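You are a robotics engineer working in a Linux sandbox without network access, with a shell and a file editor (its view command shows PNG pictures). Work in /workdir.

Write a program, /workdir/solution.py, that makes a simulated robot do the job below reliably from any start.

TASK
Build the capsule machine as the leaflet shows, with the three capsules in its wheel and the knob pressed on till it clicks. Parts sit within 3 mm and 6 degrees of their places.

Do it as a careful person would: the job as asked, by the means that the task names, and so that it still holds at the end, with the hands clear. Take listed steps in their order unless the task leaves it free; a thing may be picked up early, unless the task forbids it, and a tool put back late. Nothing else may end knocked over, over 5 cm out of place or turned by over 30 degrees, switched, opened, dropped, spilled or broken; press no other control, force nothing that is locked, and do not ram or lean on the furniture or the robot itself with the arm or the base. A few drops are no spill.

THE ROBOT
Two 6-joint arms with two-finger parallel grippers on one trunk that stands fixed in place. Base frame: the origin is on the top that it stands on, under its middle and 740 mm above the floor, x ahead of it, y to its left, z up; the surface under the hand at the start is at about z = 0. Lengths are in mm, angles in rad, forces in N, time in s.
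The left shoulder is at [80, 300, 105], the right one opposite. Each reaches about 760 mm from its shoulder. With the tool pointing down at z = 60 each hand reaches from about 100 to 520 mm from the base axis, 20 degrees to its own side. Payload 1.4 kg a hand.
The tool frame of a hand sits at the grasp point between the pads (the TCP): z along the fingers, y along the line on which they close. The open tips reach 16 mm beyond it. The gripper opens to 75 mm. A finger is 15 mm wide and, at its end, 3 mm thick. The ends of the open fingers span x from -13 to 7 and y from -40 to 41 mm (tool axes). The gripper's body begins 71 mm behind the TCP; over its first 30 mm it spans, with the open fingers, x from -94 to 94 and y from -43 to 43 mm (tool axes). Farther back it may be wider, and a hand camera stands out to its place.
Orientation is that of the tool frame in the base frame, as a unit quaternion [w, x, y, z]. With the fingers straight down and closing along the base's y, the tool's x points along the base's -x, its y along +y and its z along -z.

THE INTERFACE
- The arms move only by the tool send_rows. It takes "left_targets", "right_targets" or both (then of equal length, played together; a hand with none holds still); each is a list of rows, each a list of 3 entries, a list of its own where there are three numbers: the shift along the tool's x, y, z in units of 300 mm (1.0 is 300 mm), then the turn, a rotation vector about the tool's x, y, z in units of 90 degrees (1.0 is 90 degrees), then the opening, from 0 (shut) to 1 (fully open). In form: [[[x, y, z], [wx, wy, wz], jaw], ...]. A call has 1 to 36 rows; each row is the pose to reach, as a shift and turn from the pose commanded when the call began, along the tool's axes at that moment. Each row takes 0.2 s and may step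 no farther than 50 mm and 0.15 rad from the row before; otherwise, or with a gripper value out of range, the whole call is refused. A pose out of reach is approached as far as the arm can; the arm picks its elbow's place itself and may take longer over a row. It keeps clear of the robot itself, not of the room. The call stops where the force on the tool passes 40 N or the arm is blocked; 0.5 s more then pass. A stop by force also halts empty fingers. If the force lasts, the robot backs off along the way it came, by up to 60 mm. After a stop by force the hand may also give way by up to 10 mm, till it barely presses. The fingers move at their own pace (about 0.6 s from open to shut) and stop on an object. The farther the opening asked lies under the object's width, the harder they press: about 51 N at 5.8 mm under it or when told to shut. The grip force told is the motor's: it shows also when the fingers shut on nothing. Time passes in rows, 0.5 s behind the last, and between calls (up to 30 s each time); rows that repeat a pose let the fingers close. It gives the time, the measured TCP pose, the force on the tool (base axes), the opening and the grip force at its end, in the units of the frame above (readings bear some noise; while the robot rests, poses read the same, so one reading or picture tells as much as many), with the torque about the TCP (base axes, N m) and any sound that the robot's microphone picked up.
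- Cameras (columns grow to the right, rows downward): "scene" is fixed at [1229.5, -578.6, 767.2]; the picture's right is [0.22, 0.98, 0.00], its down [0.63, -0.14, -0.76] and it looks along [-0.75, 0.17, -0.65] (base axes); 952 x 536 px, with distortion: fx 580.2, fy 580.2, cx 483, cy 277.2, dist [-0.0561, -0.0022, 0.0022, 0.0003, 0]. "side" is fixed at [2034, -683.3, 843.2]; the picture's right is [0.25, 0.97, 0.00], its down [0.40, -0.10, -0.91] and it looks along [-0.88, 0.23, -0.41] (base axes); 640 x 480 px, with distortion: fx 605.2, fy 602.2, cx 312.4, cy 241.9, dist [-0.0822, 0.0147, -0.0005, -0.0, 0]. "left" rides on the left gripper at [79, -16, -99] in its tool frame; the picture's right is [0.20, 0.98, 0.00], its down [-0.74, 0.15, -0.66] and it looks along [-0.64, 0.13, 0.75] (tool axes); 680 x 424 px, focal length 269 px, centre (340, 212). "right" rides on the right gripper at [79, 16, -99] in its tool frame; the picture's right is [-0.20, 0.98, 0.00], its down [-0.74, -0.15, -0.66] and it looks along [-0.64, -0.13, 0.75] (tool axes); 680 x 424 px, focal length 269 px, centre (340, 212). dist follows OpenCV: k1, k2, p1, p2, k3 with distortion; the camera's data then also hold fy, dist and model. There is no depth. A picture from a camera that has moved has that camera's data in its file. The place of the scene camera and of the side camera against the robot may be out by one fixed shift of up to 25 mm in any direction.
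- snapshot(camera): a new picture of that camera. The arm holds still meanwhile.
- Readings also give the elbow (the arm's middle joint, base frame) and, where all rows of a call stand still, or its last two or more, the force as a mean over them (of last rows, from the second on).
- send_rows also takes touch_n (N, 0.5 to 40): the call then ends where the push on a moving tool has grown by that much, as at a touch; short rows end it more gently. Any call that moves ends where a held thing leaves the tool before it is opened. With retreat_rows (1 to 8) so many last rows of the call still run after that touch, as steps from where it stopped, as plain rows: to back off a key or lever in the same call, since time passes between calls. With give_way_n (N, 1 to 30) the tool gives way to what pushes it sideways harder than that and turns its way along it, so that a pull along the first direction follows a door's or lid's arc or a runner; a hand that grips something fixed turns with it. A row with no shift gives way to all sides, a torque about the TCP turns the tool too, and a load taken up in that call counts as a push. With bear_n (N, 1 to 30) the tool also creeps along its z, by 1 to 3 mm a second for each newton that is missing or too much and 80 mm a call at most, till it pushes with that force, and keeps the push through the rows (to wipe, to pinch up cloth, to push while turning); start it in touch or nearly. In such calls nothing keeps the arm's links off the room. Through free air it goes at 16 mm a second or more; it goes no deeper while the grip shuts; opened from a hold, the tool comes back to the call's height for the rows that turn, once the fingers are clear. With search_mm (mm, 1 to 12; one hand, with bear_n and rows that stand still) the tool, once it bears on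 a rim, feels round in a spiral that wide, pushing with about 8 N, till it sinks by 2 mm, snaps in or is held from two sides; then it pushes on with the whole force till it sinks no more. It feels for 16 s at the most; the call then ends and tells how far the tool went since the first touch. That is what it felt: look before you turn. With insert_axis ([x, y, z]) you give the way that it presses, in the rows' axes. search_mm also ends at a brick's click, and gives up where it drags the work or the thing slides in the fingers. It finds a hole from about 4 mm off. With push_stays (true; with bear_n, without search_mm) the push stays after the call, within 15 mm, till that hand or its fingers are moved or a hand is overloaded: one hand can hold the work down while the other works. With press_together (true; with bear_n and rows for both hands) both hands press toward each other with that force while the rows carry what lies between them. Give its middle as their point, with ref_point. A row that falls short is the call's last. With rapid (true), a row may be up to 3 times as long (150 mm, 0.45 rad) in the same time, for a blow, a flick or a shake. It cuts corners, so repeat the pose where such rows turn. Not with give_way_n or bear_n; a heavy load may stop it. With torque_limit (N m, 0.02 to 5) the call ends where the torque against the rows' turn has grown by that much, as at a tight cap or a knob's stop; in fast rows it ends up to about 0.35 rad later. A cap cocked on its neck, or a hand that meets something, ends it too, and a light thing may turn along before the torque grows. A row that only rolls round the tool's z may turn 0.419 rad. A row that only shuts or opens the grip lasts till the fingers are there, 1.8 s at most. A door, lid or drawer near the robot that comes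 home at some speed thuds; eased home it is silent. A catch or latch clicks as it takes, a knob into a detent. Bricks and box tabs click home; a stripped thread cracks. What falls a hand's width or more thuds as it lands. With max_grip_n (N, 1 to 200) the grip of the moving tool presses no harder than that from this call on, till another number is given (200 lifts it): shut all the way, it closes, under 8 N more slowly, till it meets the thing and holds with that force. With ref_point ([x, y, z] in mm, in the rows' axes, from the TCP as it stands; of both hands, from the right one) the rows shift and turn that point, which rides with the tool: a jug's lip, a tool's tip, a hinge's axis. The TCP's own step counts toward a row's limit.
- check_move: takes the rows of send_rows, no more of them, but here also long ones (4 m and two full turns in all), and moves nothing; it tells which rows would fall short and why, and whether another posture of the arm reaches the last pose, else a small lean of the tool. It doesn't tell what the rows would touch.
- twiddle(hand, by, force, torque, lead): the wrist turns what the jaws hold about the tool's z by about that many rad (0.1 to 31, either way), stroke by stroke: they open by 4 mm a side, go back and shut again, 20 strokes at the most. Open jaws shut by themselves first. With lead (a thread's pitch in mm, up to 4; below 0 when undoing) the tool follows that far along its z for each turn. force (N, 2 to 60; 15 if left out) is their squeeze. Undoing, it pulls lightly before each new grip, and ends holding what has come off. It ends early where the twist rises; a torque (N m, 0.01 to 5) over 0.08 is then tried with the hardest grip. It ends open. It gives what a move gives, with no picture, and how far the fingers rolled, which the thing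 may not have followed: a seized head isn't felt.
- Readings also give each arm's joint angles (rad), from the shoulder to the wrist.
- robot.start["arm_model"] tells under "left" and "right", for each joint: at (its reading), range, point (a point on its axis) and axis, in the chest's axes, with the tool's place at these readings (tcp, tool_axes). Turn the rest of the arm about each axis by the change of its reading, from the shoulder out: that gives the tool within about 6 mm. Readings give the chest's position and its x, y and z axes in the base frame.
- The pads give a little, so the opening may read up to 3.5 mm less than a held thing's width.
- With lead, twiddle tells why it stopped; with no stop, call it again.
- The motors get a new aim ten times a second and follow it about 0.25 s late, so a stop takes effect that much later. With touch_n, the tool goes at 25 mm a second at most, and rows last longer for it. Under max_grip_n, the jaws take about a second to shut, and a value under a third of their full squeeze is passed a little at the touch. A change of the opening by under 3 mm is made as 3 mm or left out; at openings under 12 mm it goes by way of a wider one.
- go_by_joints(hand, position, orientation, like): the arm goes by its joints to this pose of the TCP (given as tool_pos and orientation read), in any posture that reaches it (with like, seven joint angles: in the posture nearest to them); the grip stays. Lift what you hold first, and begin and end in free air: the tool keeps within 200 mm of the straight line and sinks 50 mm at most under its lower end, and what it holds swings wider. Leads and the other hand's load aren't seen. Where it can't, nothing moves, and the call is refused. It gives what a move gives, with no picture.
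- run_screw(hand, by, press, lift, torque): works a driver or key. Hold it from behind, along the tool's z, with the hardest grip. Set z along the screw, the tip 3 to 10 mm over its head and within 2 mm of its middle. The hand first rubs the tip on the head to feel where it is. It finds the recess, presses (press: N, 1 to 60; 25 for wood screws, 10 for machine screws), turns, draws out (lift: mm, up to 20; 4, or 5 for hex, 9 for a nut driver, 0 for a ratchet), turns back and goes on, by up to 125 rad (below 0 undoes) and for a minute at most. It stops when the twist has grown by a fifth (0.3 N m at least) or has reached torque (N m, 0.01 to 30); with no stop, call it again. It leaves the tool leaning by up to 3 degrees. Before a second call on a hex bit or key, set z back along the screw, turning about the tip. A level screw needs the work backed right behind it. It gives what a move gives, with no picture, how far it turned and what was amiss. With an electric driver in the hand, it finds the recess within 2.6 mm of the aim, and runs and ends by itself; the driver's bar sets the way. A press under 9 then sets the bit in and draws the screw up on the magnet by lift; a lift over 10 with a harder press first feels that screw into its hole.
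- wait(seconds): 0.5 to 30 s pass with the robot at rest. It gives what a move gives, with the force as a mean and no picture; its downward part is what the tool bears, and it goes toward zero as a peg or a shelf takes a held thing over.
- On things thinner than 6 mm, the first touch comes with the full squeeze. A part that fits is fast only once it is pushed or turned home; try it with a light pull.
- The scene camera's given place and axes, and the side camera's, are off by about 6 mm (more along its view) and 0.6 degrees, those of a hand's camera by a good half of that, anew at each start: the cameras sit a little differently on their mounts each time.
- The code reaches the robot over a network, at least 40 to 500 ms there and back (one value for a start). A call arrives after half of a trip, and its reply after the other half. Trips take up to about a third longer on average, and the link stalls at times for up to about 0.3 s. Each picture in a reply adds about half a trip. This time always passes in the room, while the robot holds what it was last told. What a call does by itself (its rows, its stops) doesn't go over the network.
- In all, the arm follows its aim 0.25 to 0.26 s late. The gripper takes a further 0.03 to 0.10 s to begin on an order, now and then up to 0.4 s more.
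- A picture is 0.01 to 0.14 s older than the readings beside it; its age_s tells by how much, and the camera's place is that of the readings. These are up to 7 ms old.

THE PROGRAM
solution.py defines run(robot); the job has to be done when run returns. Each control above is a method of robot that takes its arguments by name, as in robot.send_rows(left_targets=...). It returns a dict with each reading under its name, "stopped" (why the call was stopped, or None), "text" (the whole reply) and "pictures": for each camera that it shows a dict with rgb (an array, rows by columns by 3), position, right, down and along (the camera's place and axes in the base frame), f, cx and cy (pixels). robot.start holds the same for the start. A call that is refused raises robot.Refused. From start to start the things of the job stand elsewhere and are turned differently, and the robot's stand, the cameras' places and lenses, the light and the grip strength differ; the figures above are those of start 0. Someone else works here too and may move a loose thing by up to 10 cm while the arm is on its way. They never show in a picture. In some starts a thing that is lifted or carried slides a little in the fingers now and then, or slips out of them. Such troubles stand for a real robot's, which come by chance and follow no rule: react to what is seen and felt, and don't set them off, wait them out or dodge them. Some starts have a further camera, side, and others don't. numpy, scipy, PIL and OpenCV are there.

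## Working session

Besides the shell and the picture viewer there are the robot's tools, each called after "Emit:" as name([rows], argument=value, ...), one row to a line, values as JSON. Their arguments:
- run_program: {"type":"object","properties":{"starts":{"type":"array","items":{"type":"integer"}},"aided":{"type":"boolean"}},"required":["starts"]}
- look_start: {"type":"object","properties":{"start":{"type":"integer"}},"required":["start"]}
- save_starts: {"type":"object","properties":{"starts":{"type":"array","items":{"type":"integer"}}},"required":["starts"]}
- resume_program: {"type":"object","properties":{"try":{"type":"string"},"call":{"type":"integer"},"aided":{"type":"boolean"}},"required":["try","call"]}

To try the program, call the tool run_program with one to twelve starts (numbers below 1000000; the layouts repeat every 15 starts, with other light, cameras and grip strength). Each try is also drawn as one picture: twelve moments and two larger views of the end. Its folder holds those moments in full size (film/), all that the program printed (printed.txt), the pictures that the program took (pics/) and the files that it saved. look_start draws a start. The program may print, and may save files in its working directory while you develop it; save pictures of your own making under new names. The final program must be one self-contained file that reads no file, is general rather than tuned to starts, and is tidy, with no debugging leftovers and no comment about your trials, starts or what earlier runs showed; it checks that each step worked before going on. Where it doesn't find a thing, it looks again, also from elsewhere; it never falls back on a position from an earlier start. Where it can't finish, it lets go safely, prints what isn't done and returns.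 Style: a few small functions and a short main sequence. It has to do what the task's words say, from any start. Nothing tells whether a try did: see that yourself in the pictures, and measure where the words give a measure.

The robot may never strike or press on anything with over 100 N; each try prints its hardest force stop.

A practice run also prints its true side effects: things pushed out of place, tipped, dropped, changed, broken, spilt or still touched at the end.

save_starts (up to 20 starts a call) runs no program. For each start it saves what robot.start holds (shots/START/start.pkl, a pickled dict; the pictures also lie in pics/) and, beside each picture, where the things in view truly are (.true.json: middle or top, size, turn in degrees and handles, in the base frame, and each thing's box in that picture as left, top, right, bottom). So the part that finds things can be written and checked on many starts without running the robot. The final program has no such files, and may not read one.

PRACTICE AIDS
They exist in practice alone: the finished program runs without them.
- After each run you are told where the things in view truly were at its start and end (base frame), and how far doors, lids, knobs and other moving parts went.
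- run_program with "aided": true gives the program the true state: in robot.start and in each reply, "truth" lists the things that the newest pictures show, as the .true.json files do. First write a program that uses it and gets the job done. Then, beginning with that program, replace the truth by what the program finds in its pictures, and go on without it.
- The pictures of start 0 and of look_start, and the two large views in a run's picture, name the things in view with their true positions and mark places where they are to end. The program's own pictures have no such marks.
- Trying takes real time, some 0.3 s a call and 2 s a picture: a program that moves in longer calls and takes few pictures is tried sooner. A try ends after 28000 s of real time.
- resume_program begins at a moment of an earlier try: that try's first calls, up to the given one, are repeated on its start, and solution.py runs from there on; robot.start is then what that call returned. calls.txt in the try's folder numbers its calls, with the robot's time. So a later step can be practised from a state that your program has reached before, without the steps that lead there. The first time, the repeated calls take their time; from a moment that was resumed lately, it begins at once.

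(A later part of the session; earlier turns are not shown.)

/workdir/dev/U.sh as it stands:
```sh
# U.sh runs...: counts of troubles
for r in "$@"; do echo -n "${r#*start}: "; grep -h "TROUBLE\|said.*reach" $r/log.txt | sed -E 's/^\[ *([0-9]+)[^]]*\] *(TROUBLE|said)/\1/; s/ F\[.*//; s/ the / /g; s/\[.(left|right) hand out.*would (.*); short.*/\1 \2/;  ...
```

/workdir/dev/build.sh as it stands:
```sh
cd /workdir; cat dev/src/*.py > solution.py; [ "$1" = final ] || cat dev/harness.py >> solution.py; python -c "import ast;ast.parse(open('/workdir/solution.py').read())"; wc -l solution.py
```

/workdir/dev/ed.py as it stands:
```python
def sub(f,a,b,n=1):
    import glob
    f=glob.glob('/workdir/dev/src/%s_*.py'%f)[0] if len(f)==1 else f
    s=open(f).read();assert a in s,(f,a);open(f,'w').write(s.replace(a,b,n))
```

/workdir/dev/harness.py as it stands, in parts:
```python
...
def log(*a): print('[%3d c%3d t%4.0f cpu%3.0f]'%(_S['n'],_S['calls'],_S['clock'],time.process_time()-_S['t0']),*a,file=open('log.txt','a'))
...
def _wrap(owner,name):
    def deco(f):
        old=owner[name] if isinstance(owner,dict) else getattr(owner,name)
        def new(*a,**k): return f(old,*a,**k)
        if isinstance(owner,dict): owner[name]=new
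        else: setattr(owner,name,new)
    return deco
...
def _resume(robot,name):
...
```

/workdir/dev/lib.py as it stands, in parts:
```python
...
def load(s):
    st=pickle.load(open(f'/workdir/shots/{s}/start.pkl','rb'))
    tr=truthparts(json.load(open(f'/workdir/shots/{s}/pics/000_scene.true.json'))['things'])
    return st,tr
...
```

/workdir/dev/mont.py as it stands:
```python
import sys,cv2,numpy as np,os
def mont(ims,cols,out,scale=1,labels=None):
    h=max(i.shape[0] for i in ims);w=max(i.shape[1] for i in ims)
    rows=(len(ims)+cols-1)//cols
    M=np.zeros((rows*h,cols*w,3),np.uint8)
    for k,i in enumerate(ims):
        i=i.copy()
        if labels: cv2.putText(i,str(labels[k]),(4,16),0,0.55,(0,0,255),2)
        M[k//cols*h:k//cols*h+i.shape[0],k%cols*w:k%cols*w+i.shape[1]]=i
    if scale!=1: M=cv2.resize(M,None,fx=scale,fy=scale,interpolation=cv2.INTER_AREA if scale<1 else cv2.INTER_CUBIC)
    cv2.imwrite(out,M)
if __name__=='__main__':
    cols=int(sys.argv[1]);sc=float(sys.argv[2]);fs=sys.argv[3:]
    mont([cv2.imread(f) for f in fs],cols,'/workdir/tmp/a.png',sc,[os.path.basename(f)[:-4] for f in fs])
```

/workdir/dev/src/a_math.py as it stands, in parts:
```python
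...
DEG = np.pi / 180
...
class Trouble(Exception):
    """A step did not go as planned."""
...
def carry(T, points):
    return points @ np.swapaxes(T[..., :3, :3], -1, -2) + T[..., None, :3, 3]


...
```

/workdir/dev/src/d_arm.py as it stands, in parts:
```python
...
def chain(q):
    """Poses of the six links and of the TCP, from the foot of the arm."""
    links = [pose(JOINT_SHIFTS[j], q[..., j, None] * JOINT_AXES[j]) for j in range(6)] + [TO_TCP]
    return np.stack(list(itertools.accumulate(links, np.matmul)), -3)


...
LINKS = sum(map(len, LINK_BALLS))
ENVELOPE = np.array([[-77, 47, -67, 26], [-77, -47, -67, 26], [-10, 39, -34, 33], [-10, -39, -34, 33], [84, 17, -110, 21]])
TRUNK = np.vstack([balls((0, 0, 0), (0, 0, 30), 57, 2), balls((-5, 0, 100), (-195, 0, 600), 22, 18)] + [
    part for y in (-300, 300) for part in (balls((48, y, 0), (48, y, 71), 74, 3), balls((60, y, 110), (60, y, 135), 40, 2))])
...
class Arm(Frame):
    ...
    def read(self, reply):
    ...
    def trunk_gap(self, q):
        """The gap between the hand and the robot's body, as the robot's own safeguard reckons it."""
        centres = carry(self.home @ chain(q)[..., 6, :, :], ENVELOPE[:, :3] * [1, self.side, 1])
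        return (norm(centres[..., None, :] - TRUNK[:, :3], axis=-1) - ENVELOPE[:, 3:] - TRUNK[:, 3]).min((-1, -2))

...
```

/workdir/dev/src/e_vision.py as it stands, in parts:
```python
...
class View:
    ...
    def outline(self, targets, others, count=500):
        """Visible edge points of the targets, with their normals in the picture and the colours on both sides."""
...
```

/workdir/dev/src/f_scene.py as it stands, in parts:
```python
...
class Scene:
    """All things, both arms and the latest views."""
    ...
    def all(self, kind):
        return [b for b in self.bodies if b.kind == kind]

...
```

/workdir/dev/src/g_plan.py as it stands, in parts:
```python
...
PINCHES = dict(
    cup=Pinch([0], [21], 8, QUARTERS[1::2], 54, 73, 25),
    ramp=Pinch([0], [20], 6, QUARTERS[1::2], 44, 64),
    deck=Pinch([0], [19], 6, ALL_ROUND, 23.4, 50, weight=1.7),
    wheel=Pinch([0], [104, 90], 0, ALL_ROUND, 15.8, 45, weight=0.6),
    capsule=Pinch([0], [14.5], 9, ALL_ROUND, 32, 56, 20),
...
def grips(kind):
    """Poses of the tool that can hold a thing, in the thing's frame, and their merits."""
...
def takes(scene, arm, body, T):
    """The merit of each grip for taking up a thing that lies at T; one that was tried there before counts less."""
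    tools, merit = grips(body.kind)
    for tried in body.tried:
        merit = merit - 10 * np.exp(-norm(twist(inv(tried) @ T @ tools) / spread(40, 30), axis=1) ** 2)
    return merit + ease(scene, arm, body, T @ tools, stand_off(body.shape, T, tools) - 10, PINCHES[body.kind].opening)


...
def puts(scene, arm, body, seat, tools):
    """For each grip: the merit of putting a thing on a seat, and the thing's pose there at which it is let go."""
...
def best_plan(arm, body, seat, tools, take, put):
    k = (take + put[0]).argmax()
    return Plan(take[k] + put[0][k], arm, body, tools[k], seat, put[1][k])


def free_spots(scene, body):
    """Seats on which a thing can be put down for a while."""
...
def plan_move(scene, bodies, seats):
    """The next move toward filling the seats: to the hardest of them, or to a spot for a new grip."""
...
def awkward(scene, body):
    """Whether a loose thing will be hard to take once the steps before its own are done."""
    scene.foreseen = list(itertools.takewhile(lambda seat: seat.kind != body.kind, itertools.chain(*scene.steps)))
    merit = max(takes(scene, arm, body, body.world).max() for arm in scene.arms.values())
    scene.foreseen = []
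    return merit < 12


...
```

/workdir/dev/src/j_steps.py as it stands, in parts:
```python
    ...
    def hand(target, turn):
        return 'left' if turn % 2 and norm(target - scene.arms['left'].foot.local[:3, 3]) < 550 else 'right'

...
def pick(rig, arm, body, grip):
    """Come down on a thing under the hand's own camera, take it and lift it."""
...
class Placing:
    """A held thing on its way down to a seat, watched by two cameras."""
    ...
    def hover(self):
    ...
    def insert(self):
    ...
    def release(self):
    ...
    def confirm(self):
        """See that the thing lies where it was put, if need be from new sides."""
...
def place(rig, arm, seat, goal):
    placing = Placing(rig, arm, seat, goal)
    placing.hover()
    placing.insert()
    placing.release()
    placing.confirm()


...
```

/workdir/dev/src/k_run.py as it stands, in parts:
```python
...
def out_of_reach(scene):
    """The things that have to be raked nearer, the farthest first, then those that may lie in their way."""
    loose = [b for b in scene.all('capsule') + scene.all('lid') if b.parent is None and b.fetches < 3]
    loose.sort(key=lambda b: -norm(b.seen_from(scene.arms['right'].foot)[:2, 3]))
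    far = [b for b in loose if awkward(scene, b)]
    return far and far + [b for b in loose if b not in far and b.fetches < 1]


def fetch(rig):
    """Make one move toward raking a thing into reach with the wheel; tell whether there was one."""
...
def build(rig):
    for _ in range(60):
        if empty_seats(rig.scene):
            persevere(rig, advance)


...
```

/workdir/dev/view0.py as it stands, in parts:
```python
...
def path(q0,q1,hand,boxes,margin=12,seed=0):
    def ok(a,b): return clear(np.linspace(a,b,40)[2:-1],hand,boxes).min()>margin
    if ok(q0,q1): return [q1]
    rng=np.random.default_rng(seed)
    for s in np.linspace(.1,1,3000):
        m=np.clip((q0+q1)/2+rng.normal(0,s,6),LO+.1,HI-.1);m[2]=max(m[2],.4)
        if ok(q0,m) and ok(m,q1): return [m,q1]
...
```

```bash
cd /workdir && cat dev/G.sh; bash dev/G.sh 032_start191 174 179 "fit v\|fingers" | cut -c1-220 | head -50
```

```text
#!/bin/bash
# G.sh RUN v0 v1 [exclude pattern]: compact log between views; good fits are hidden
awk -v a=$2 -v b=$3 '{v=substr($0,2,3)+0} v>=a && v<=b' /workdir/runs/$1/log.txt | grep -v "fingers\|True q0.[6-9]${4:+\|$4}" | sed -E 's/ t *[0-9]+ cpu *[0-9]+//; s/  +/ /g; s/\[ /[/g; s/(miss \[[^]]*\]) \[[^]]*\]/\1/; s/\.([] ])/\1/g; s/-?0\.0( |$)/0\1/g; s/ open.*//; s/^\[([0-9]+) c *([0-9]+)\]/\1,\2/; s/ fit v[0-9]+//' | cut -c1-120
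174,588 view left
174,589 move l 20 to [44 -177 87] miss [0.1 -0.4 -0.9] F [0 1 1]
175,590 view left
175,591 move l 12 to [45 -178 73] miss [-0.8 -0.2 4.1] F [-0 -1 2]
175,592 said ["left hand out of reach, approached as far as the arm can: row 1 (row 1: the arm would meet the robot's bo
175,593 move l 4 to [45 -178 73] miss [1.3 -1.1 4.6] F [1 -2 1]
175,594 said ["left hand out of reach, approached as far as the arm can: row 1 (row 1: the arm would meet the robot's bo
175,595 move l 5 to [45 -178 73] miss [3.3 1.3 0.6] F [0 -2 -0]
175,596 said ["left hand out of reach, approached as far as the arm can: row 2 (row 2: the arm would meet the robot's bo
175,597 move l 4 to [45 -178 73] miss [3.4 1.2 0.5] F [0 -2 0]
175,598 said ["left hand out of reach, approached as far as the arm can: row 2 (row 2: the arm would meet the robot's bo
175,599 move l 4 to [45 -178 73] miss [4.5 1.4 -0.4] F [-0 -1 0]
176,600 view left
176,601 said ["left hand out of reach, approached as far as the arm can: row 1 (row 1: the arm would meet the robot's bo
176,602 move l 5 to [45 -178 73] miss [4.6 1.5 -1 ] F [0 -2 0]
176,603 said ["left hand out of reach, approached as far as the arm can: row 2 (row 2: the arm would meet the robot's bo
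176,604 move l 5 to [45 -178 73] miss [4.6 1.7 -1.6] F [-0 -1 0]
176,605 said ["left hand out of reach, approached as far as the arm can: row 1 (row 1: the arm would meet the robot's bo
176,606 move l 5 to [45 -178 73] miss [4.7 1.5 -1.6] F [-0 -0 -0]
176,607 said ["left hand out of reach, approached as far as the arm can: row 2 (row 2: the arm would meet the robot's bo
176,608 move l 5 to [45 -178 73] miss [4.5 1.9 -1.6] F [0 -1 -0]
176,609 said ["left hand out of reach, approached as far as the arm can: row 1 (row 1: the arm would meet the robot's bo
176,610 move l 5 to [45 -178 73] miss [5.4 2.3 -1.5] F [-0 -0 1]
176,611 GRASP off 3.2 0.8 -5.1 -0.3 0.3 2.6 -> 3.9 0.1 -4.9 -0.1 0.3 1.0
176,612 move l 45 to [50 -174 116] miss [1.8 3.8 -1.5] F [-0 -0 -2]
177,613 view left
177,615 move l 415 to [452 -98 195] miss [1.1 4.6 -13.9] F [-2 2 -1]
178,616 view scene
178,618 move r 445 to [386 -206 176] miss [0.8 -2.4 1.9] F [0 -0 1]
179,619 view scene
```

```bash
cd /workdir && cat dev/src/i_motion.py
```

```text
# ---------------------------------------------------------------- moving and looking

def between(A, B):
    """Poses along the straight line from A to B."""
    step = twist(inv(A) @ B)
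    count = 2 + int(norm(step[:3]) / 3 + norm(step[3:]) / 0.03)
    return A @ untwist(np.outer(np.linspace(0, 1, count), step))


def reachable(path, margin):
    """The first stretch of a path, as far as the joints keep within their ranges."""
    return path[np.cumprod(slack(path) > margin) > 0]


def paced(commands, step):
    """Rows along a path of joint angles, at most `step` mm apart and slower at both ends."""
    moves = norm(np.diff(chain(commands)[:, 6, :3, 3], axis=0), axis=1)
    effort = np.r_[0, np.cumsum(np.maximum(moves / step, np.abs(np.diff(commands, axis=0)).sum(1) / 0.13) + 1e-9)]
    count = int(effort[-1]) + 1
    speeds = np.r_[0.5, np.ones(count), 0.6, 0.3, 0.1] if count > 5 else np.ones(count)
    marks = np.cumsum(speeds) / speeds.sum() * effort[-1]
    return np.stack([np.interp(marks, effort, column) for column in commands.T], 1)


class Rig:
    """Drives the soft arms to where they truly should be, and takes the pictures."""

    def __init__(self, robot):
        self.robot, self.scene, self.clicks = robot, Scene(robot.start), 0
        for arm in self.scene.arms.values():
            self.anchor(arm)

    def call(self, tool, **arguments):
        try:
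            reply = getattr(self.robot, tool)(**arguments)
        except self.robot.Refused as refusal:
            raise Trouble(f'{tool} was refused: {refusal}') from refusal
        for arm in self.scene.arms.values():
            arm.read(reply)
        self.clicks += len(re.findall('heard:.*(?:snap|click)', reply['text']))
        return reply

    def anchor(self, arm):
        """Command the pose that the arm is in, so that rows have a known origin."""
        q, s = arm.q + arm.sag, arm.side
        T = arm.home @ chain(q)[6]
        arm.command, arm.way = q, np.zeros(6)
        with contextlib.suppress(Trouble):
            self.call('go_by_joints', hand=arm.hand, position=T[:3, 3].tolist(),
                      orientation=np.roll(Rotation.from_matrix(T[:3, :3]).as_quat(), 1).tolist(),
                      like=[float(a) for a in (s * q[0], q[1], 0, q[2], q[3], s * q[4] + np.pi / 2, s * q[5])])

    def play(self, arm, commands, step=30, **options):
        """Run through commanded joint angles."""
        commands = paced(np.vstack([arm.command, commands]), step)
        for part in np.array_split(commands, 1 + len(commands) // 25):
            moves = twist(inv(chain(arm.command)[6]) @ chain(part)[:, 6]) / np.repeat([300, np.pi / 2], 3)
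            rows = [[move[:3].tolist(), move[3:].tolist(), arm.jaw / 75] for move in moves]
            reply = self.call('send_rows', **{arm.hand + '_targets': rows}, **options)
            arm.command = part[-1]
            if arm.held and ('left the tool' in reply['text'] or arm.opening < 0.4 * PINCHES[arm.held.kind].width):
                arm.held.lose()
                arm.held = None
                self.anchor(arm)
                raise Trouble(f'the {arm.hand} hand has lost its load')
            if reply['stopped'] or 'out of reach' in reply['text']:
                self.anchor(arm)
            if reply['stopped']:
                raise Trouble(f'the {arm.hand} arm was stopped: {reply["stopped"]}')

    def follow(self, arm, path, step=30, free=True, push=0):
        """Bring the joints along a path, through free air or in touch with something."""
        if slack(path).min() < -0.02:
            raise Trouble(f'out of reach for the {arm.hand} arm')
        start = arm.q
        self.play(arm, arm.commands(path, push), step)
        short = norm(twist(inv(arm.tool.world) @ arm.links(path[-1])[6]) / spread(22, 7))
        if free and (short > 1 or short > 0.15 and norm(arm.force) > 16):
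            self.anchor(arm)
            raise Trouble(f'the {arm.hand} arm is held up')
        if free:
            arm.learn(start, path[-1])

    def lift_clear(self, arm):
        """Bring the hand and its load out from between other things, straight up if the arm can."""
        skip = [self.scene.other(arm)]
        heights = np.arange(0, 140, 5)
        column = reachable(arm.solve(up(heights) @ arm.tool.world), min(0.03, slack(arm.q) - 0.005))
        if len(column):
            gap = clearance(self.scene, arm, column, skip=skip, load=arm.held)
            if gap[0] < 4 and gap.max() > gap[0] + 2:
                self.rise(arm, heights[(gap > min(12, gap.max() - 1)).argmax()] + 5)
        if (0 if arm.held else -15) < clearance(self.scene, arm, arm.q, skip=skip, load=arm.held) < 8:
            self.follow(arm, way_out(self.scene, arm), 10, free=False)

    def travel(self, arm, q, insist=True):
        """Go to a posture by a clear way; the other arm makes room if it must."""
        arm.claims = []
        if np.abs(q - arm.q).max() > 0.02:
            self.lift_clear(arm)
            try:
                path = route(self.scene, arm, q)
            except Trouble:
                if not insist:
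                    raise
                self.park(self.scene.other(arm))
                path = route(self.scene, arm, q)
            self.follow(arm, path, 36)

    def approach(self, arm, T, height):
        """Go to a pose in the clear above T, at least this high if possible, and keep the space down to T free."""
        scene, other = self.scene, self.scene.other(arm)
        column = reachable(arm.solve(up(np.arange(0, height + 80, 4)) @ T), 0.01)
        if len(column) < 2:
            raise Trouble(f'out of reach for the {arm.hand} arm')
        gap = clearance(scene, arm, column, skip=[other], load=arm.held)
        clear = (gap > min(13, gap.max() - 2)) & (np.arange(len(column)) >= min(height / 4, len(column) - 1))
        ends = column[[0, clear.argmax() if clear.any() else -1]]
        other.claims = []
        if (clearance(scene, arm, ends, load=arm.held) < np.minimum(
                clearance(scene, arm, ends, skip=[other], load=arm.held), 12)).any():
            self.park(other)
        self.travel(arm, ends[1])
        arm.claims = list(ends)

    def glide(self, arm, T, step=12, free=True):
        self.follow(arm, arm.solve(between(arm.tool.world, T)), step, free)

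    def settle(self, arm, T, tolerance=0.6):
        for _ in range(5):
            off = twist(inv(arm.tool.world) @ T)
            if norm(off * [1, 1, 1, 50, 50, 50]) < tolerance:
                break
            self.glide(arm, T)

    def rise(self, arm, height):
        """Go straight up, as far as the arm can."""
        path = reachable(arm.solve(between(arm.tool.world, up(height) @ arm.tool.world)), min(0.03, slack(arm.q) - 0.005))
        if len(path) > 1:
            self.follow(arm, path, 10, free=False)

    def jaws(self, arm, opening, **options):
        """Work the fingers while the joints are at ease."""
        if arm.way.any():
            arm.way, arm.extra = np.zeros((2, 6))
            self.play(arm, arm.q + arm.sag)
        arm.jaw = opening
        self.play(arm, arm.command, **options)

    def look(self, camera, skip=()):
        """A new view, pinned down by the things in it."""
        scene = self.scene
        view = scene.new_view(camera, self.robot.snapshot(camera=camera)['pictures'][camera])
        if camera in scene.arms and not scene.arms[camera].held:
            scene.fit_fingers(view, scene.arms[camera])
        scene.settle_view(view, skip)
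        return view

    def sees(self, camera, *bodies):
        """Fit things in a new view; tell whether the last of them shows."""
        view = self.look(camera, bodies)
        return [self.scene.fit(view, body) for body in bodies][-1]

    def aim(self, arm, target, distance, rise, heading=None):
        """Bring an arm's camera to bear on a point; give its name, or the fixed camera's if it cannot be done."""
        self.lift_clear(arm)
        try:
            path = route(self.scene, arm, viewpoint(self.scene, arm, target, distance, rise * DEG, heading))
        except Trouble:
            return 'scene'
        arm.claims = []
        self.follow(arm, path, 36)
        return arm.hand

    def park(self, arm):
        self.travel(arm, PARK[arm.hand], insist=False)
```

```bash
cd /workdir && grep -n -B1 -A10 "def trunk_gap" dev/src/d_arm.py; grep -n "TRUNK" dev/src/*.py | cut -c1-200; cat dev/near.py | head -20; grep -n -i "capsule" dev/src/b_shapes.py | cut -c1-220
```

```text
170-
171:    def trunk_gap(self, q):
172-        """The gap between the hand and the robot's body, as the robot's own safeguard reckons it."""
173-        centres = carry(self.home @ chain(q)[..., 6, :, :], ENVELOPE[:, :3] * [1, self.side, 1])
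174-        return (norm(centres[..., None, :] - TRUNK[:, :3], axis=-1) - ENVELOPE[:, 3:] - TRUNK[:, 3]).min((-1, -2))
175-
176-    def outline(self, links=None, opening=None, load=None):
177-        """Balls (centres, radii) that cover the links, the hand and its load, in this order."""
178-        links = self.links(self.q) if links is None else links
179-        hand = hand_balls(self.opening if opening is None else opening, self.side)
180-        if load:
181-            hand = np.vstack([hand, np.pad(carry(load.local, load.shape.skin), ((0, 0), (0, 1)))])
dev/src/d_arm.py:75:TRUNK = np.vstack([balls((0, 0, 0), (0, 0, 30), 57, 2), balls((-5, 0, 100), (-195, 0, 600), 22, 18)] + [
dev/src/d_arm.py:174:        return (norm(centres[..., None, :] - TRUNK[:, :3], axis=-1) - ENVELOPE[:, 3:] - TRUNK[:, 3]).min((-1, -2))
import os,sys,glob;sys.path.insert(0,'/workdir/dev')
exec(open('/workdir/dev/lib.py').read())
run=sys.argv[1]
P=np.loadtxt('/workdir/runs/%s/plays.txt'%run)
for call in map(int,sys.argv[2:]):
    c=max(int(f.split('/c')[-1][:-4]) for f in glob.glob('/workdir/runs/%s/c*.pkl'%run) if int(f.split('/c')[-1][:-4])<=call)
    sc=_load('/workdir/runs/%s/c%03d.pkl'%(run,c))['scene']
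    for a in sc.arms.values():
        r=P[(P[:,0]<=call)&(P[:,1]==a.side)]
        if len(r): a.q=r[-1,15:21]*DEG;a.load=weight_torques(a.q);a.correct(np.zeros(18))
    arm=sc.arms['right' if P[P[:,0]<=call][-1,1]>0 else 'left']
    C,R=arm.outline(None,50);out=[]
    for b in sc.known():
        g=gaps(C.astype(np.float32),R,[(b.shape,b.world)]);
        for lo,hi,nm in((3,LINKS,'link'),(LINKS,LINKS+len(PALM_BALLS),'palm'),(LINKS+len(PALM_BALLS),999,'fing')):
            k=lo+g[lo:hi].argmin()
            if g[k]<25: out.append('%s %s%d %.0f @%s'%(_name(sc,b),nm,k,g[k],carry(inv(arm.tool.world),C[k][None])[0].round()))
    O,S=sc.other(arm).outline();d=cdist(C,O)-R[:,None]-S
    print(call,arm.hand,(arm.q/DEG).round(),'other %.0f'%d.min(),np.unravel_index(d.argmin(),d.shape)[0],'|','; '.join(out))
    if os.environ.get('V'):
159:    capsule=Shape(('white', lathe([(16 * np.sin(a), 15 - 16 * np.cos(a)) for a in np.linspace(0.35, 3, 12)]))),
```

```bash
cd /workdir && sed -n 68,78p dev/src/d_arm.py; cat > tmp/tr.py <<'E'
import os,sys,glob,re
exec(open('/workdir/dev/lib.py').read())
st,tr=load('0');sc=Scene(st)
for run in sorted(glob.glob('runs/03[0-9]_*')+glob.glob('runs/02[7-9]_*')):
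    if not os.path.exists(run+'/plays.txt'): continue
    P=np.loadtxt(run+'/plays.txt');L=open(run+'/log.txt').read()
    bad={int(c) for c in re.findall(r"c *(\d+) t.*would meet the robot's body",L)}
    out=[]
    for r in P:
        a=sc.arms['right' if r[1]>0 else 'left']
        g=a.trunk_gap(r[15:21]*DEG),a.trunk_gap(r[21:27]*DEG)
        if min(g)<3 or int(r[0]) in bad or int(r[0])-1 in bad: out.append('%d%s%s:%.0f/%.0f'%(r[0],a.hand[0],'!' if int(r[0]) in bad or int(r[0])-1 in bad else '',*g))
    if out: print(run[5:],' '.join(out[:26]))
E
python tmp/tr.py
```

```text
PALM_BALLS = np.vstack([np.c_[mesh(np.linspace(-82, 2, 5), (-32, -11, 11, 32), [-85]), np.full(20, 17)],
                        balls((-10, 0, -132), (60, 11, -108), 9, 6), balls((81, 15, -102), (81, 15, -102), 17, 1)])
FINGER_BALLS = np.vstack([balls((x0 - t, t, z), (x1 + t, t, z), t, n) for x0, x1, z, t, n in (
    (6.5, -6, 14, 1.6, 3), (7.5, -11, 6, 2, 3), (9, -17, -2, 2.5, 4), (10, -25, -12, 3, 4), (11, -32, -23, 4.5, 4),
    (12, -40, -35, 6.5, 4), (14, -52, -50, 9, 4), (15, -94, -70, 10, 6))])
LINKS = sum(map(len, LINK_BALLS))
ENVELOPE = np.array([[-77, 47, -67, 26], [-77, -47, -67, 26], [-10, 39, -34, 33], [-10, -39, -34, 33], [84, 17, -110, 21]])
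TRUNK = np.vstack([balls((0, 0, 0), (0, 0, 30), 57, 2), balls((-5, 0, 100), (-195, 0, 600), 22, 18)] + [
    part for y in (-300, 300) for part in (balls((48, y, 0), (48, y, 71), 74, 3), balls((60, y, 110), (60, y, 135), 40, 2))])


027_start66 8r:4/1
031_start172 1012r:7/1
031_start176 1092l!:26/25 1094l!:26/25 1096l!:26/25 1098l!:26/25 1100l!:26/25 1103l!:25/25 1105l!:25/25 1107l!:24/24 1109l!:25/25 1111l!:25/25
032_start182 713l:5/3 717l:8/2 719l:2/-2 720l:0/-6 721l:-1/3 722l:-0/7 723l:2/8 725l:1/7 726l:1/1 727l:1/1
032_start185 1054r:1/1 1055r:1/0 1057r:1/3 1058r:1/3
032_start186 716r:4/-2 717r:2/3
032_start191 591l:2/7 593l!:3/6 595l!:5/7 597l!:5/7 599l!:5/8 602l!:5/8 604l!:5/7 606l!:5/8 608l!:5/7 610l!:6/8
```

```bash
cd /workdir && cat > tmp/tr2.py <<'E'
exec(open('/workdir/dev/lib.py').read())
st,tr=load('0');sc=Scene(st);a=sc.arms['left']
for run,c in (('031_start176',1100),('032_start191',604),('032_start182',720),('032_start182',722)):
    P=np.loadtxt('runs/%s/plays.txt'%run);r=P[P[:,0]==c][0]
    q=r[15:21]*DEG;L=a.home@chain(q);T=L[6]
    print(run,(q/DEG).round(),'tcp',T[:3,3].round(),'x',T[:3,0].round(2),'z',T[:3,2].round(2),'wrist',L[4][:3,3].round(),L[3][:3,3].round())
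    C=carry(T,ENVELOPE[:,:3]*[1,a.side,1]);d=cdist(C,TRUNK[:,:3])-ENVELOPE[:,3:]-TRUNK[:,3]
    print('   env',d.min(1).round(),d.argmin(1))
    C,R=a.outline(L,44);d=cdist(C,TRUNK[:,:3])-R[:,None]-TRUNK[:,3];d=d[:,:25]
    k=np.argsort(d.min(1)[4:])[:3]+4;print('   balls',k,d.min(1)[k].round(),d.argmin(1)[k],carry(inv(T),C[k]).round().tolist(),LINKS)
E
python tmp/tr2.py; grep -h "would meet the robot" runs/031_start176/log.txt | head -1 | cut -c1-500;  grep -h "meet the other\|go_by_joints was" runs/032_start191/log.txt | head -2 | cut -c1-420
```

```text
031_start176 [-83.  15. 121. -18.  34.  18.] tcp [  37. -180.   81.] x [ 0.22  0.33 -0.92] z [-0.47 -0.79 -0.4 ] wrist [105. -63. 187.] [ 97.   1. 222.]
   env [88. 68. 62. 26. 32.] [ 4 24 22 22  1]
   balls [50 49 48] [20. 21. 22.] [22 22 22] [[-4.0, 24.0, 14.0], [0.0, 24.0, 14.0], [5.0, 24.0, 14.0]] 21
032_start191 [-75.  29. 101.  10.  68.  53.] tcp [  46. -181.   74.] x [ 0.29  0.08 -0.95] z [-0.83 -0.48 -0.29] wrist [ 172. -105.  165.] [159. -60. 222.]
   env [ 92.  51.  63.   5. 109.] [ 3 24 22 22  1]
   balls [50 49 48] [16. 17. 17.] [22 22 22] [[-4.0, 24.0, 14.0], [0.0, 24.0, 14.0], [5.0, 24.0, 14.0]] 21
032_start182 [-81.  26.  94.  23.  51.  50.] tcp [  32. -188.   88.] x [ 0.45  0.25 -0.86] z [-0.7  -0.5  -0.51] wrist [ 129. -116.  210.] [122. -72. 270.]
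   env [97. 38. 58.  0. 96.] [ 4 24 22 22  1]
   balls [50 49 48] [11. 11. 12.] [22 22 22] [[-4.0, 24.0, 14.0], [0.0, 24.0, 14.0], [5.0, 24.0, 14.0]] 21
032_start182 [-81.  26.  95.  23.  51.  50.] tcp [  28. -187.   88.] x [ 0.45  0.24 -0.86] z [-0.71 -0.49 -0.5 ] wrist [ 127. -115.  209.] [120. -72. 269.]
   env [94. 38. 60. -0. 93.] [ 4 24 22 22  1]
   balls [50 49 48] [13. 13. 14.] [22 22 22] [[-4.0, 24.0, 14.0], [0.0, 24.0, 14.0], [5.0, 24.0, 14.0]] 21
[301 c1091 t2066 cpu256]    said ["left hand out of reach, approached as far as the arm can: row 1 (row 1: the arm would meet the robot's body; short by 9.0 mm and 0.0 rad)"]
[230 c788 t1200 cpu150]    said ['right hand out of reach, approached as far as the arm can: row 5 (row 5: the arm would meet the other arm; short by 5.0 mm and 0.017 rad)']
[230 c788 t1200 cpu150] TROUBLE go_by_joints was refused: it found no way there; nothing moved
```

```bash
cd /workdir && for p in 182:deck 182:knob 185:knob 194:cup 180:housing; do s=${p%:*}; k=${p#*:}; echo "== $p"; grep -h "find $k\|TROUBLE the $k" runs/032_start$s/log.txt | sed -E 's/ t *[0-9]+ cpu *[0-9]+//' | cut -c1-90 | head -7; done; echo; for r in runs/03[012]_*; do echo -n "$((${r##*start}%15)):"; for k in lid knob; do grep -h "find $k True" $r/log.txt | head -1 | sed -E 's/.*True//' | awk '{printf " %d", sqrt(($1-60)^2+($2+300)^2)}'; done; echo; done | sort -n | uniq | tr '\n' ';'
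```

```text
== 182:deck
[  1 c  2] find deck True 472.7 -471.4 0.0 0.0 0.0 48.2
[ 78 c279] TROUBLE the deck is not where it was
[ 81 c288] find deck True 417.9 -447.1 -0.4 -0.1 -0.1 48.4
== 182:knob
[  9 c 26] find knob True 160.8 -324.6 0.0 0.0 0.0 -39.4
[285 c982] find knob False 
[314 c1075] find knob False 
[333 c1137] find knob False 
[350 c1197] find knob False 
[366 c1254] TROUBLE the knob is not where it was
[369 c1261] find knob False 
== 185:knob
[  9 c 27] find knob True 396.8 -59.7 0.0 0.0 0.0 24.4
[354 c1241] TROUBLE the knob is not where it was
[357 c1251] find knob True 341.7 -0.1 3.5 2.4 0.3 1.2
== 194:cup
[  9 c 26] find cup True 309.8 87.3 0.0 0.0 0.0 143.5
[ 11 c 32] TROUBLE the cup is not where it was
[ 14 c 42] find cup True 365.4 34.5 -0.5 -1.1 -0.1 143.1
== 180:housing
[  1 c  2] find housing True 368.3 -280.7 0.0 0.0 0.0 127.6
[327 c1127] TROUBLE the housing has moved
[328 c1131] find housing False 

0: 571 440;1: 561 344;2: 545 103;2: 560 108;3: 544 515;4: 535 451;4: 553 453;5: 594 413;6: 587 529;7: 545 452;8: 520 450;8: 530 451;8: 533 451;9: 523 432;10: 548 424;11: 567 419;11: 569 422;11: 578 424;12: 523 446;13: 588 397;14: 660 480;14: 664 484;
```

```bash
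cd /workdir && cat dev/ed.py && python - <<'E'
import sys;sys.path.insert(0,'dev')
from ed import sub
sub('g','''def awkward(scene, body):
    """Whether a loose thing will be hard to take once the steps before its own are done."""''','''def plan_aside(scene, arm, body):
    """A move that puts a thing on a free spot."""
    tools = inv(body.local)[None] if arm.held else grips(body.kind)[0]
    take = np.full(1, 15) if arm.held else takes(scene, arm, body, body.world)
    plans = [best_plan(arm, body, spot, tools, take, puts(scene, arm, body, spot, tools)) for spot in free_spots(scene, body)]
    best = max(plans, key=lambda plan: min(plan.merit, 35), default=None)
    if best is None or not np.isfinite(best.merit):
        raise Trouble(f'no place to set the {body.kind} down')
    return best


def handiness(scene, body):
    """How easy a loose thing will be to take once the steps before its own are done."""''')
sub('g','''    scene.foreseen = []
    return merit < 12''','''    scene.foreseen = []
    return merit''')
sub('g','''    cost = np.abs(norm(spots - [60, -300, 0], axis=1) - 400) + 0.15''','''    handy = 520 if body.kind == 'wheel' else 400
    cost = np.abs(norm(spots - [60, -300, 0], axis=1) - handy) + 0.15''')
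sub('k','''def out_of_reach(scene):''','''def out_of_reach(scene, wanted=12):''')
sub('k','''if awkward(scene, b)]''','''if handiness(scene, b) < wanted]''')
sub('k','''    if kind == 'capsule' and len(seats) == 3 and idle and wheel.fetches < 2 and out_of_reach(scene):
        wheel.seat, wheel.fetches = None, wheel.fetches + 1
    elif not (kind == 'wheel' and fetch(rig)):
        plan = plan_move(scene, [b for b in scene.all(kind) if not b.seat], seats)
        if not plan.arm.held:
            pick(rig, plan.arm, plan.body, plan.grip)
        place(rig, plan.arm, plan.seat, plan.goal)
''','''    if kind in ('capsule', 'lid') and idle and wheel.fetches < 2 and out_of_reach(scene, 10 if len(seats) == 3 else -10):
        move(rig, plan_aside(scene, scene.arms['right'], wheel))
        wheel.fetches += 1
    elif not (kind == 'wheel' and fetch(rig)):
        move(rig, plan_move(scene, [b for b in scene.all(kind) if not b.seat], seats))
''')
sub('k','''        grip = inv(arm.held.local)[None]
        plans = [best_plan(arm, arm.held, spot, grip, np.zeros(1), puts(rig.scene, arm, arm.held, spot, grip))
                 for spot in free_spots(rig.scene, arm.held)]
        plan = max(plans, key=lambda p: p.merit, default=None)
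        if plan is None or not np.isfinite(plan.merit):
            raise Trouble(f'no place to set the {arm.held.kind} down')
        place(rig, arm, plan.seat, plan.goal)
''','''        move(rig, plan_aside(rig.scene, arm, arm.held))
''')
sub('j','''    def confirm(self):
        """See that the thing lies where it was put, if need be from new sides."""
        rig, body, seat, seen = self.rig, self.body, self.seat, False
        others''','''    def confirm(self, body, seat):
        """See that a thing lies where it was put, if need be from new sides."""
        rig, seen, body.seat = self.rig, False, None
        others''')
sub('j','''def place(rig, arm, seat, goal):
    placing = Placing(rig, arm, seat, goal)
    placing.hover()
    placing.insert()
    placing.release()
    placing.confirm()
''','''def move(rig, plan):
    """Take a thing to a seat; capsules that the wheel has passed over are checked again."""
    if not plan.arm.held:
        pick(rig, plan.arm, plan.body, plan.grip)
    placing = Placing(rig, plan.arm, plan.seat, plan.goal)
    placing.hover()
    placing.insert()
    placing.release()
    placing.confirm(plan.body, plan.seat)
    for capsule in rig.scene.all('capsule'):
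        if capsule.seat and plan.body.kind == 'wheel':
            placing.confirm(capsule, capsule.seat)
''')
E
grep -n "awkward\|place(rig" dev/src/*.py dev/*.py | head; sed -n 135,283p dev/src/f_scene.py
```

```text
def sub(f,a,b,n=1):
    import glob
    f=glob.glob('/workdir/dev/src/%s_*.py'%f)[0] if len(f)==1 else f
    s=open(f).read();assert a in s,(f,a);open(f,'w').write(s.replace(a,b,n))
                match, slip = others[np.argmax(worth)]
                body.turn(slip)
                body.loosen(shift)
        if match.quality > GOOD:
            self.belief.observe(view.frame, body, match.pose, match.information, match.pull)
        faint = body.kind in ('post', 'pane') and 0.4 < match.quality <= GOOD
        return None if match.count < 20 or faint else bool(match.quality > GOOD)

    def fit_fingers(self, view, arm):
        first, second = arm.fingers
        group = [(first.shape, np.eye(4)), (second.shape, second.seen_from(first))]
        palm = [(SHAPES['palm'], arm.tool.seen_from(view.frame))]
        match = Match(view, group, palm, first.seen_from(arm.eye), self.belief.doubt(arm.eye, first))
        if match.quality > 0.3:
            self.belief.observe(arm.eye, first, match.pose, match.information, match.pull)
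        view.hands = [(shape, first.seen_from(arm.eye) @ T) for shape, T in group] + palm + [
            entry for entry in view.hands if norm(entry[1][:3, 3]) > 160]

    def prominence(self, view, body):
        """About how many pixels across a thing shows."""
        corners = carry(body.seen_from(view.frame), body.shape.edges[::len(body.shape.edges) // 30, :3])
        return view.shows(corners).mean() ** 2 * body.shape.radius * view.focal[0] / norm(corners, axis=1).mean()

    def settle_view(self, view, skip=(), count=2):
        """Pin a view down by the largest things in it; an onlooker that disagrees is itself in error."""
        marks = [b for b in self.known() if b.parent is None and b.shape.colour in HUES and b not in skip]
        marks.sort(key=lambda b: -self.prominence(view, b))
        onlooker = view.camera in self.arms and self.other(self.arms[view.camera]).held
        if onlooker and marks and self.match(view, marks[0]).doubtful:
            view.frame.loosen(spread(4, 2.5))
        for body in marks[:count + 2]:
            if count and self.prominence(view, body) > 8 and self.fit(view, body):
                count -= 1

    def rivals(self, body):
        """The things whose places are ruled out for a body; a fallen one may lie on the low ones."""
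        return [b for b in self.known() if not body.fallen or b.shape.height > 30 or b.shape.colour == body.shape.colour]

    def evidence(self, view, body, colour):
        """+1 where a view shows the colour, -1 where it does not, 0 where something known is in the way."""
        image = (2 * (grooved_metal(view.tone) if colour == 'ivory' else likeness(view.tone, colour)) - 1).astype(np.float32)
        things = [(b.shape, b.seen_from(view.frame)) for b in self.rivals(body) if b.kind not in ('pane', 'rack')]
        image[view.covered(things) > 0] = 0
        if colour not in HUES and body.kind != 'leaflet':
            T, pixels = inv(TABLE) @ view.frame.world, mesh(*map(np.arange, view.size[::-1]))[:, ::-1]
            rays = np.c_[(pixels - view.centre) / view.focal, np.ones(len(pixels))] @ T[:3, :3].T
            hits = T[:2, 3] + rays[:, :2] * T[2, 3] / np.maximum(-rays[:, 2:], 1e-3)
            image *= (np.abs(hits) < TABLE_HALF - 10).all(1).reshape(image.shape)
        return cv2.GaussianBlur(image, (0, 0), 1)

    def candidates(self, body, views, stance):
        """The likeliest poses of a thing anywhere on the table."""
        colour = 'glass' if body is self.rack else body.shape.colour
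        width = body.shape.bounds.half[0]
        step = np.clip(width / 6, 5, 24)
        inside = probes([(b.shape, stance @ b.seen_from(body)) for b in self.group(body)], colour, step)
        yaws = np.arange(0, PERIOD.get(body.kind, 360) or 1, np.clip(1200 / width, 10, 90)) * DEG
        if stance is LYING_POST:
            yaws = np.arange(0, 180, 15) * DEG
        elif body.kind == 'post':
            inside[:, 2] = 84
        around = lathe([(1.6 * width + 8, inside[:, 2].mean())], sides=12)
        images = [self.evidence(view, body, colour) for view in views]
        if body.kind in ('leaflet', 'post'):
            images = [cv2.morphologyEx(image, cv2.MORPH_CLOSE, np.ones((int(6 + width / 9),) * 2)) for image in images]

        def seen(points):
            for view, image in zip(views, images):
                local = carry(inv(view.frame.world), points)
                yield sample(image, view.project(local)) * view.shows(local), unit(local)

        def cost(places, count=60):
            poses, votes = about(Z, places[:, 2], places * [1, 1, 0]), []
            rings = seen(carry(poses, around)) if width < 30 else [(np.zeros((1, 1)), None)] * len(views)
            for (shown, rays), (ring, _) in zip(seen(carry(poses, inside[:count])), rings):
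                rays = rays - rays.mean(1, keepdims=True)
                size = norm(np.cross(rays[:, 1:], rays[:, :-1]), axis=2).mean(1) ** 0.25
                votes.append(size * (np.maximum(shown.mean(1), -0.4) - 2 * np.maximum((ring > 0).mean(1) - 0.35, 0)))
            return 0.7 * np.max(votes, 0) - np.sum(votes, 0)

        spots, taken = table_grid(step), [(b.shape, b.world) for b in self.rivals(body)]
        spots = spots[gaps(spots + 5 * Z, 0.7 * body.shape.bounds.half[:2].min(), taken) > 0]
        spots = spots[np.max([e.max(1) for e, _ in seen(spots[:, None] + inside[:4 if width < 30 else 16])], 0) > 0]
        places = (spots[:, None] + np.outer(yaws, Z)).reshape(-1, 3)
        if len(places):
            costs = np.concatenate([cost(part, 20) for part in np.array_split(places, 1 + len(places) // 3000)])
            places = places[np.argsort(costs)[:1500]]
        for _ in range(5):
            if len(places):
                best = evolve(cost, places, [step, step, 0.2], 8, 64)
                places = places[norm(places[:, :2] - best[:2], axis=1) > min(width + 8, 40)]
                if cost(best[None])[0] < 0:
                    yield about(Z, best[2], best * [1, 1, 0]) @ stance

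    def best_match(self, view, body, poses, sigma):
        matches = []
        for T in poses:
            body.put(None, T, sigma)
            matches.append(self.match(view, body))
        enough = np.clip(self.prominence(view, body), 20, min(body.shape.radius, 80))
        return max([m for m in matches if m.count >= enough and m.score > GOOD], key=lambda m: m.score, default=None)

    def accept(self, body, match, shift=40, turn=20):
        """Take a thing to stand on the table where a match has found it."""
        body.rest(match.view.frame.world @ match.pose, shift, turn)
        self.belief.observe(match.view.frame, body, match.pose, match.information, match.pull)

    def find(self, body, views):
        """Search the whole table for a thing."""
        body.found = False
        reach = np.clip(body.shape.bounds.half[0] / 10, 4, 15)
        stances = [np.eye(4)] + [LYING_POST] * (body.fallen and body.kind == 'post')
        for T in (T for stance in stances for T in self.candidates(body, views, stance)):
            sigma = np.maximum(body.leeway(T, reach, 8), body.free * spread(1.5, 0.4))
            body.put(None, T, sigma)
            ranked = sorted(views, key=lambda v: -self.prominence(v, body))[:3]
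            alikes = look_alikes(body.kind, T)
            matches = [m for m in (self.best_match(view, body, alikes, sigma) for view in ranked) if m]
            if sum(m.score - 0.45 for m in matches) > (0.3 if body.kind == 'post' else 0.19):
                best = max(matches, key=lambda m: m.score + 0.1 * np.log(self.prominence(m.view, body) + 1))
                self.accept(body, best)
                for match in matches:
                    if match is not best:
                        self.fit(match.view, body)
                return True
        return False

    def review(self, view, body):
        """Fit a thing on the table afresh in a close view, in case it has shifted or was mistaken."""
        last, sigma = body.world, body.leeway(body.world, 5, 8)
        same = self.best_match(view, body, [last], sigma * (np.r_[1, 1, 1, 1, 1, 0.3] if body.kind == 'wheel' else 1))
        other = self.best_match(view, body, look_alikes(body.kind, last)[1:], sigma)
        match = other if other and (not same or other.score > same.score + 0.01 + 4 / other.count) else same
        body.rest(last, 3, 3)
        if match:
            self.accept(body, match, 10, 6)
        return bool(match) or body.kind == 'post' and self.fit(view, body)

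    def follow_up(self, view, body):
        """Make sure that a loose thing is where it was, else look for it in this view."""
        if self.fit(view, body) is False:
            last = body.world
            if not self.find(body, [view]):
                body.rest(last, 3, 3)


def tool_reading(reply, hand):
    return pose(reply[hand + '_tool_pos'],
                Rotation.from_quat(np.roll(reply[hand + '_orientation'], -1)).as_rotvec())
```

```bash
cd /workdir && cat > dev/hooks.py <<'E'
def dev_run(robot):
    rig=_resume(robot,'032_start188/c424')
    try: build(rig)
    except Trouble as t: print('Stopped',t)
    print([b.kind for b in rig.scene.bodies if b.kind in PINCHES and not b.seat])
@_wrap(globals(),'handiness')
def _(old,sc,b):
    m=old(sc,b);log('HANDY',b.kind,'%.0f'%m)
    return -20 if b.kind=='lid' and b.fetches<1 and all(p.seat for p in sc.all('pane')) else m
E
bash dev/build.sh; sed -n 422,426p runs/032_start188/calls.txt | cut -c1-100; ls runs/032_start188/c424.pkl
```

```text
2180 solution.py
422 757.0 s send_rows
423 760.4 s send_rows
424 762.4 s send_rows
425 762.8 s snapshot
426 763.7 s snapshot
runs/032_start188/c424.pkl
```

Emit:
resume_program(try="032_start188", call=424)

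```text
start 188: the program ran to its end; ended at 3357 s after 1326 calls; force stops 0; side effects: none; picture: runs/033_start188/film.png
truly, at the start (base frame, mm): machine housing middle [304.0, -184.0, 54.0], turned 130.0 degrees; capsule ramp middle [424.0, -63.0, 20.0], turned 73.0 degrees; catch cup middle [367.0, 3.0, 14.0], turned -55.0 degrees; deck plate middle [418.0, -381.0, 14.0], turned -29.0 degrees; dosing wheel middle [553.0, -608.0, 59.0], turned 102.0 degrees; prize capsule middle [660.0, -389.0, 15.0], turned -113.0 degrees; prize capsule middle [480.0, -514.0, 15.0], turned -63.0 degrees; prize capsule middle [713.0, -475.0, 15.0], turned -101.0 degrees; grooved post middle [119.0, 96.0, 47.0], turned 163.0 degrees; window pane middle [207.0, -22.0, 52.0], turned 136.0 degrees; grooved post middle [204.0, 111.0, 47.0], turned 146.0 degrees; window pane middle [173.0, -58.0, 52.0], turned 136.0 degrees; grooved post middle [12.0, -147.0, 47.0], turned 172.0 degrees; window pane middle [138.0, -94.0, 52.0], turned 136.0 degrees; grooved post middle [-46.0, -71.0, 47.0], turned 141.0 degrees; window pane middle [103.0, -130.0, 52.0], turned 136.0 degrees
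truly, at the end (base frame, mm): machine housing middle [304.0, -184.0, 54.0], turned 130.0 degrees; capsule ramp middle [315.0, -175.0, 30.0], turned 130.0 degrees; catch cup middle [363.0, -135.0, 20.0], turned 130.0 degrees; deck plate middle [282.0, -203.0, 86.0], turned 130.0 degrees; dosing wheel middle [282.0, -203.0, 139.0], turned 130.0 degrees; prize capsule middle [260.0, -172.0, 95.0], turned 1.0 degrees; prize capsule middle [257.0, -222.0, 96.0], turned -5.0 degrees; prize capsule middle [303.0, -229.0, 95.0], turned -65.0 degrees; grooved post middle [377.0, -212.0, 127.0], turned 127.0 degrees; window pane middle [333.0, -159.0, 122.0], turned 130.0 degrees; grooved post middle [185.0, -194.0, 127.0], turned 130.0 degrees; window pane middle [230.0, -247.0, 122.0], turned -50.0 degrees; grooved post middle [290.0, -107.0, 127.0], turned 130.0 degrees; window pane middle [238.0, -150.0, 122.0], turned 40.0 degrees; grooved post middle [272.0, -299.0, 127.0], turned 130.0 degrees; window pane middle [222.0, -48.0, 24.0], turned 133.0 degrees
Stopped not found: pane
['lid', 'knob', 'pane']
```

```bash
cd /workdir && grep -h "PLAN\|TROUBLE" runs/033_start188/log.txt | sed -E 's/ t *[0-9]+ cpu *[0-9]+//; s/  +/ /g; s/-?0\.0/0/g' | cut -c1-120 | uniq -f2 | head -50
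```

```text
[150 c483] RAKEPLAN capsule1 r 682 merit 100 tilt 88 z 104 from [ 753. -422.] to [ 542. -454.] r 485
[156 c504] RAKEPLAN capsule1 r 682 merit 82 tilt 88 z 101 from [ 753. -421.] to [ 543. -454.] r 485
[166 c536] PLAN wheel right merit 38 tilt 88 grip [ -0. 0. 102.] to table 580.9 -678.0 0 0 0 0
[176 c558] RAKEPLAN capsule1 r 481 merit 101 tilt 88 z 104 from [ 494. -425.] to [ 450. -414.] r 436
[182 c577] RAKEPLAN capsule1 r 478 merit 84 tilt 89 z 105 from [ 490. -425.] to [ 450. -415.] r 436
[194 c615] RAKEPLAN capsule1 r 424 None
[194 c615] RAKEPLAN lid r 531 merit 84 tilt 86 z 105 from [ 560. -284.] to [ 515. -287.] r 485
[204 c642] RAKEPLAN capsule1 r 423 None
[204 c642] RAKEPLAN capsule0 r 476 merit 84 tilt 86 z 105 from [ 485. -548.] to [ 450. -531.] r 437
[212 c664] RAKEPLAN capsule1 r 421 None
[212 c664] PLAN wheel right merit 43 tilt 86 grip [ 3. -1. 105.] to table 579.3 -501.2 0 0 0 0
[226 c702] RAKEPLAN capsule1 r 421 None
[226 c702] PLAN wheel right merit 52 tilt 40 grip [ 0. 0. 104.] to housing 0 0 80 0 0 -90
[259 c813] RAKEPLAN capsule1 r 420 None
[259 c813] PLAN wheel right merit 52 tilt 40 grip [ 0. 0. 104.] to housing 0 0 80 0 0 -90
[275 c865] PLAN capsule0 right merit 45 tilt 24 grip [-4. 0. 23.] to housing 0 34.0 110 0 0 -90
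[290 c913] TROUBLE no grip brings the capsule to its place
[293 c924] PLAN capsule1 right merit 40 tilt 40 grip [-6. -1. 21.] to housing 34.0 0 120 0 0 -165.0
[310 c977] PLAN post3 right merit 43 tilt 48 grip [-0. -7. 63.] to housing -68.0 68.0 80 0 0 180
[327 c1034] PLAN post1 right merit 48 tilt 16 grip [-0. -2. 30.] to housing 68.0 68.0 80 0 0 180
[342 c1084] PLAN post0 right merit 53 tilt 24 grip [-0. -4. 65.] to housing -68.0 -68.0 80 0 0 180
[357 c1136] PLAN post2 right merit 53 tilt 16 grip [-0. -2. 54.] to housing 68.0 -68.0 80 0 0 180
[372 c1181] PLAN pane2 right merit 24 tilt 16 grip [-20. 0. 42.] to housing 0 68.0 80 0 0 0
[387 c1242] PLAN pane1 right merit 25 tilt 24 grip [20. 0. 66.] to housing 68.0 0 80 0 0 90
[402 c1296] PLAN pane3 left merit 42 tilt 56 grip [ 0. 0. 66.] to housing 0 -68.0 94.0 0 0 180
[420 c1358] PLAN pane0 right merit 23 tilt 8 grip [-40. 0. 66.] to rack 0 75.0 10 0 0 0
[441 c1434] PLAN pane0 right merit 33 tilt 24 grip [20. 0. 54.] to housing -68.0 0 80 0 0 -90
[444 c1450] TROUBLE the pane is not where it was
[447 c1460] PLAN pane0 right merit 23 tilt 24 grip [-40. 0. 66.] to housing -68.0 0 108.0 0 0 90
[449 c1468] TROUBLE the pane is not where it was
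[452 c1478] PLAN pane0 right merit 20 tilt 16 grip [-40. 0. 66.] to rack 0 25.0 10 0 0 0
[472 c1534] TROUBLE the pane does not sit in its place
[484 c1579] TROUBLE no place to look from for the right arm
[496 c1615] TROUBLE not found: pane
[508 c1658] TROUBLE no place to look from for the right arm
[520 c1681] TROUBLE not found: pane
[532 c1720] TROUBLE no place to look from for the right arm
[544 c1750] TROUBLE not found: pane
```

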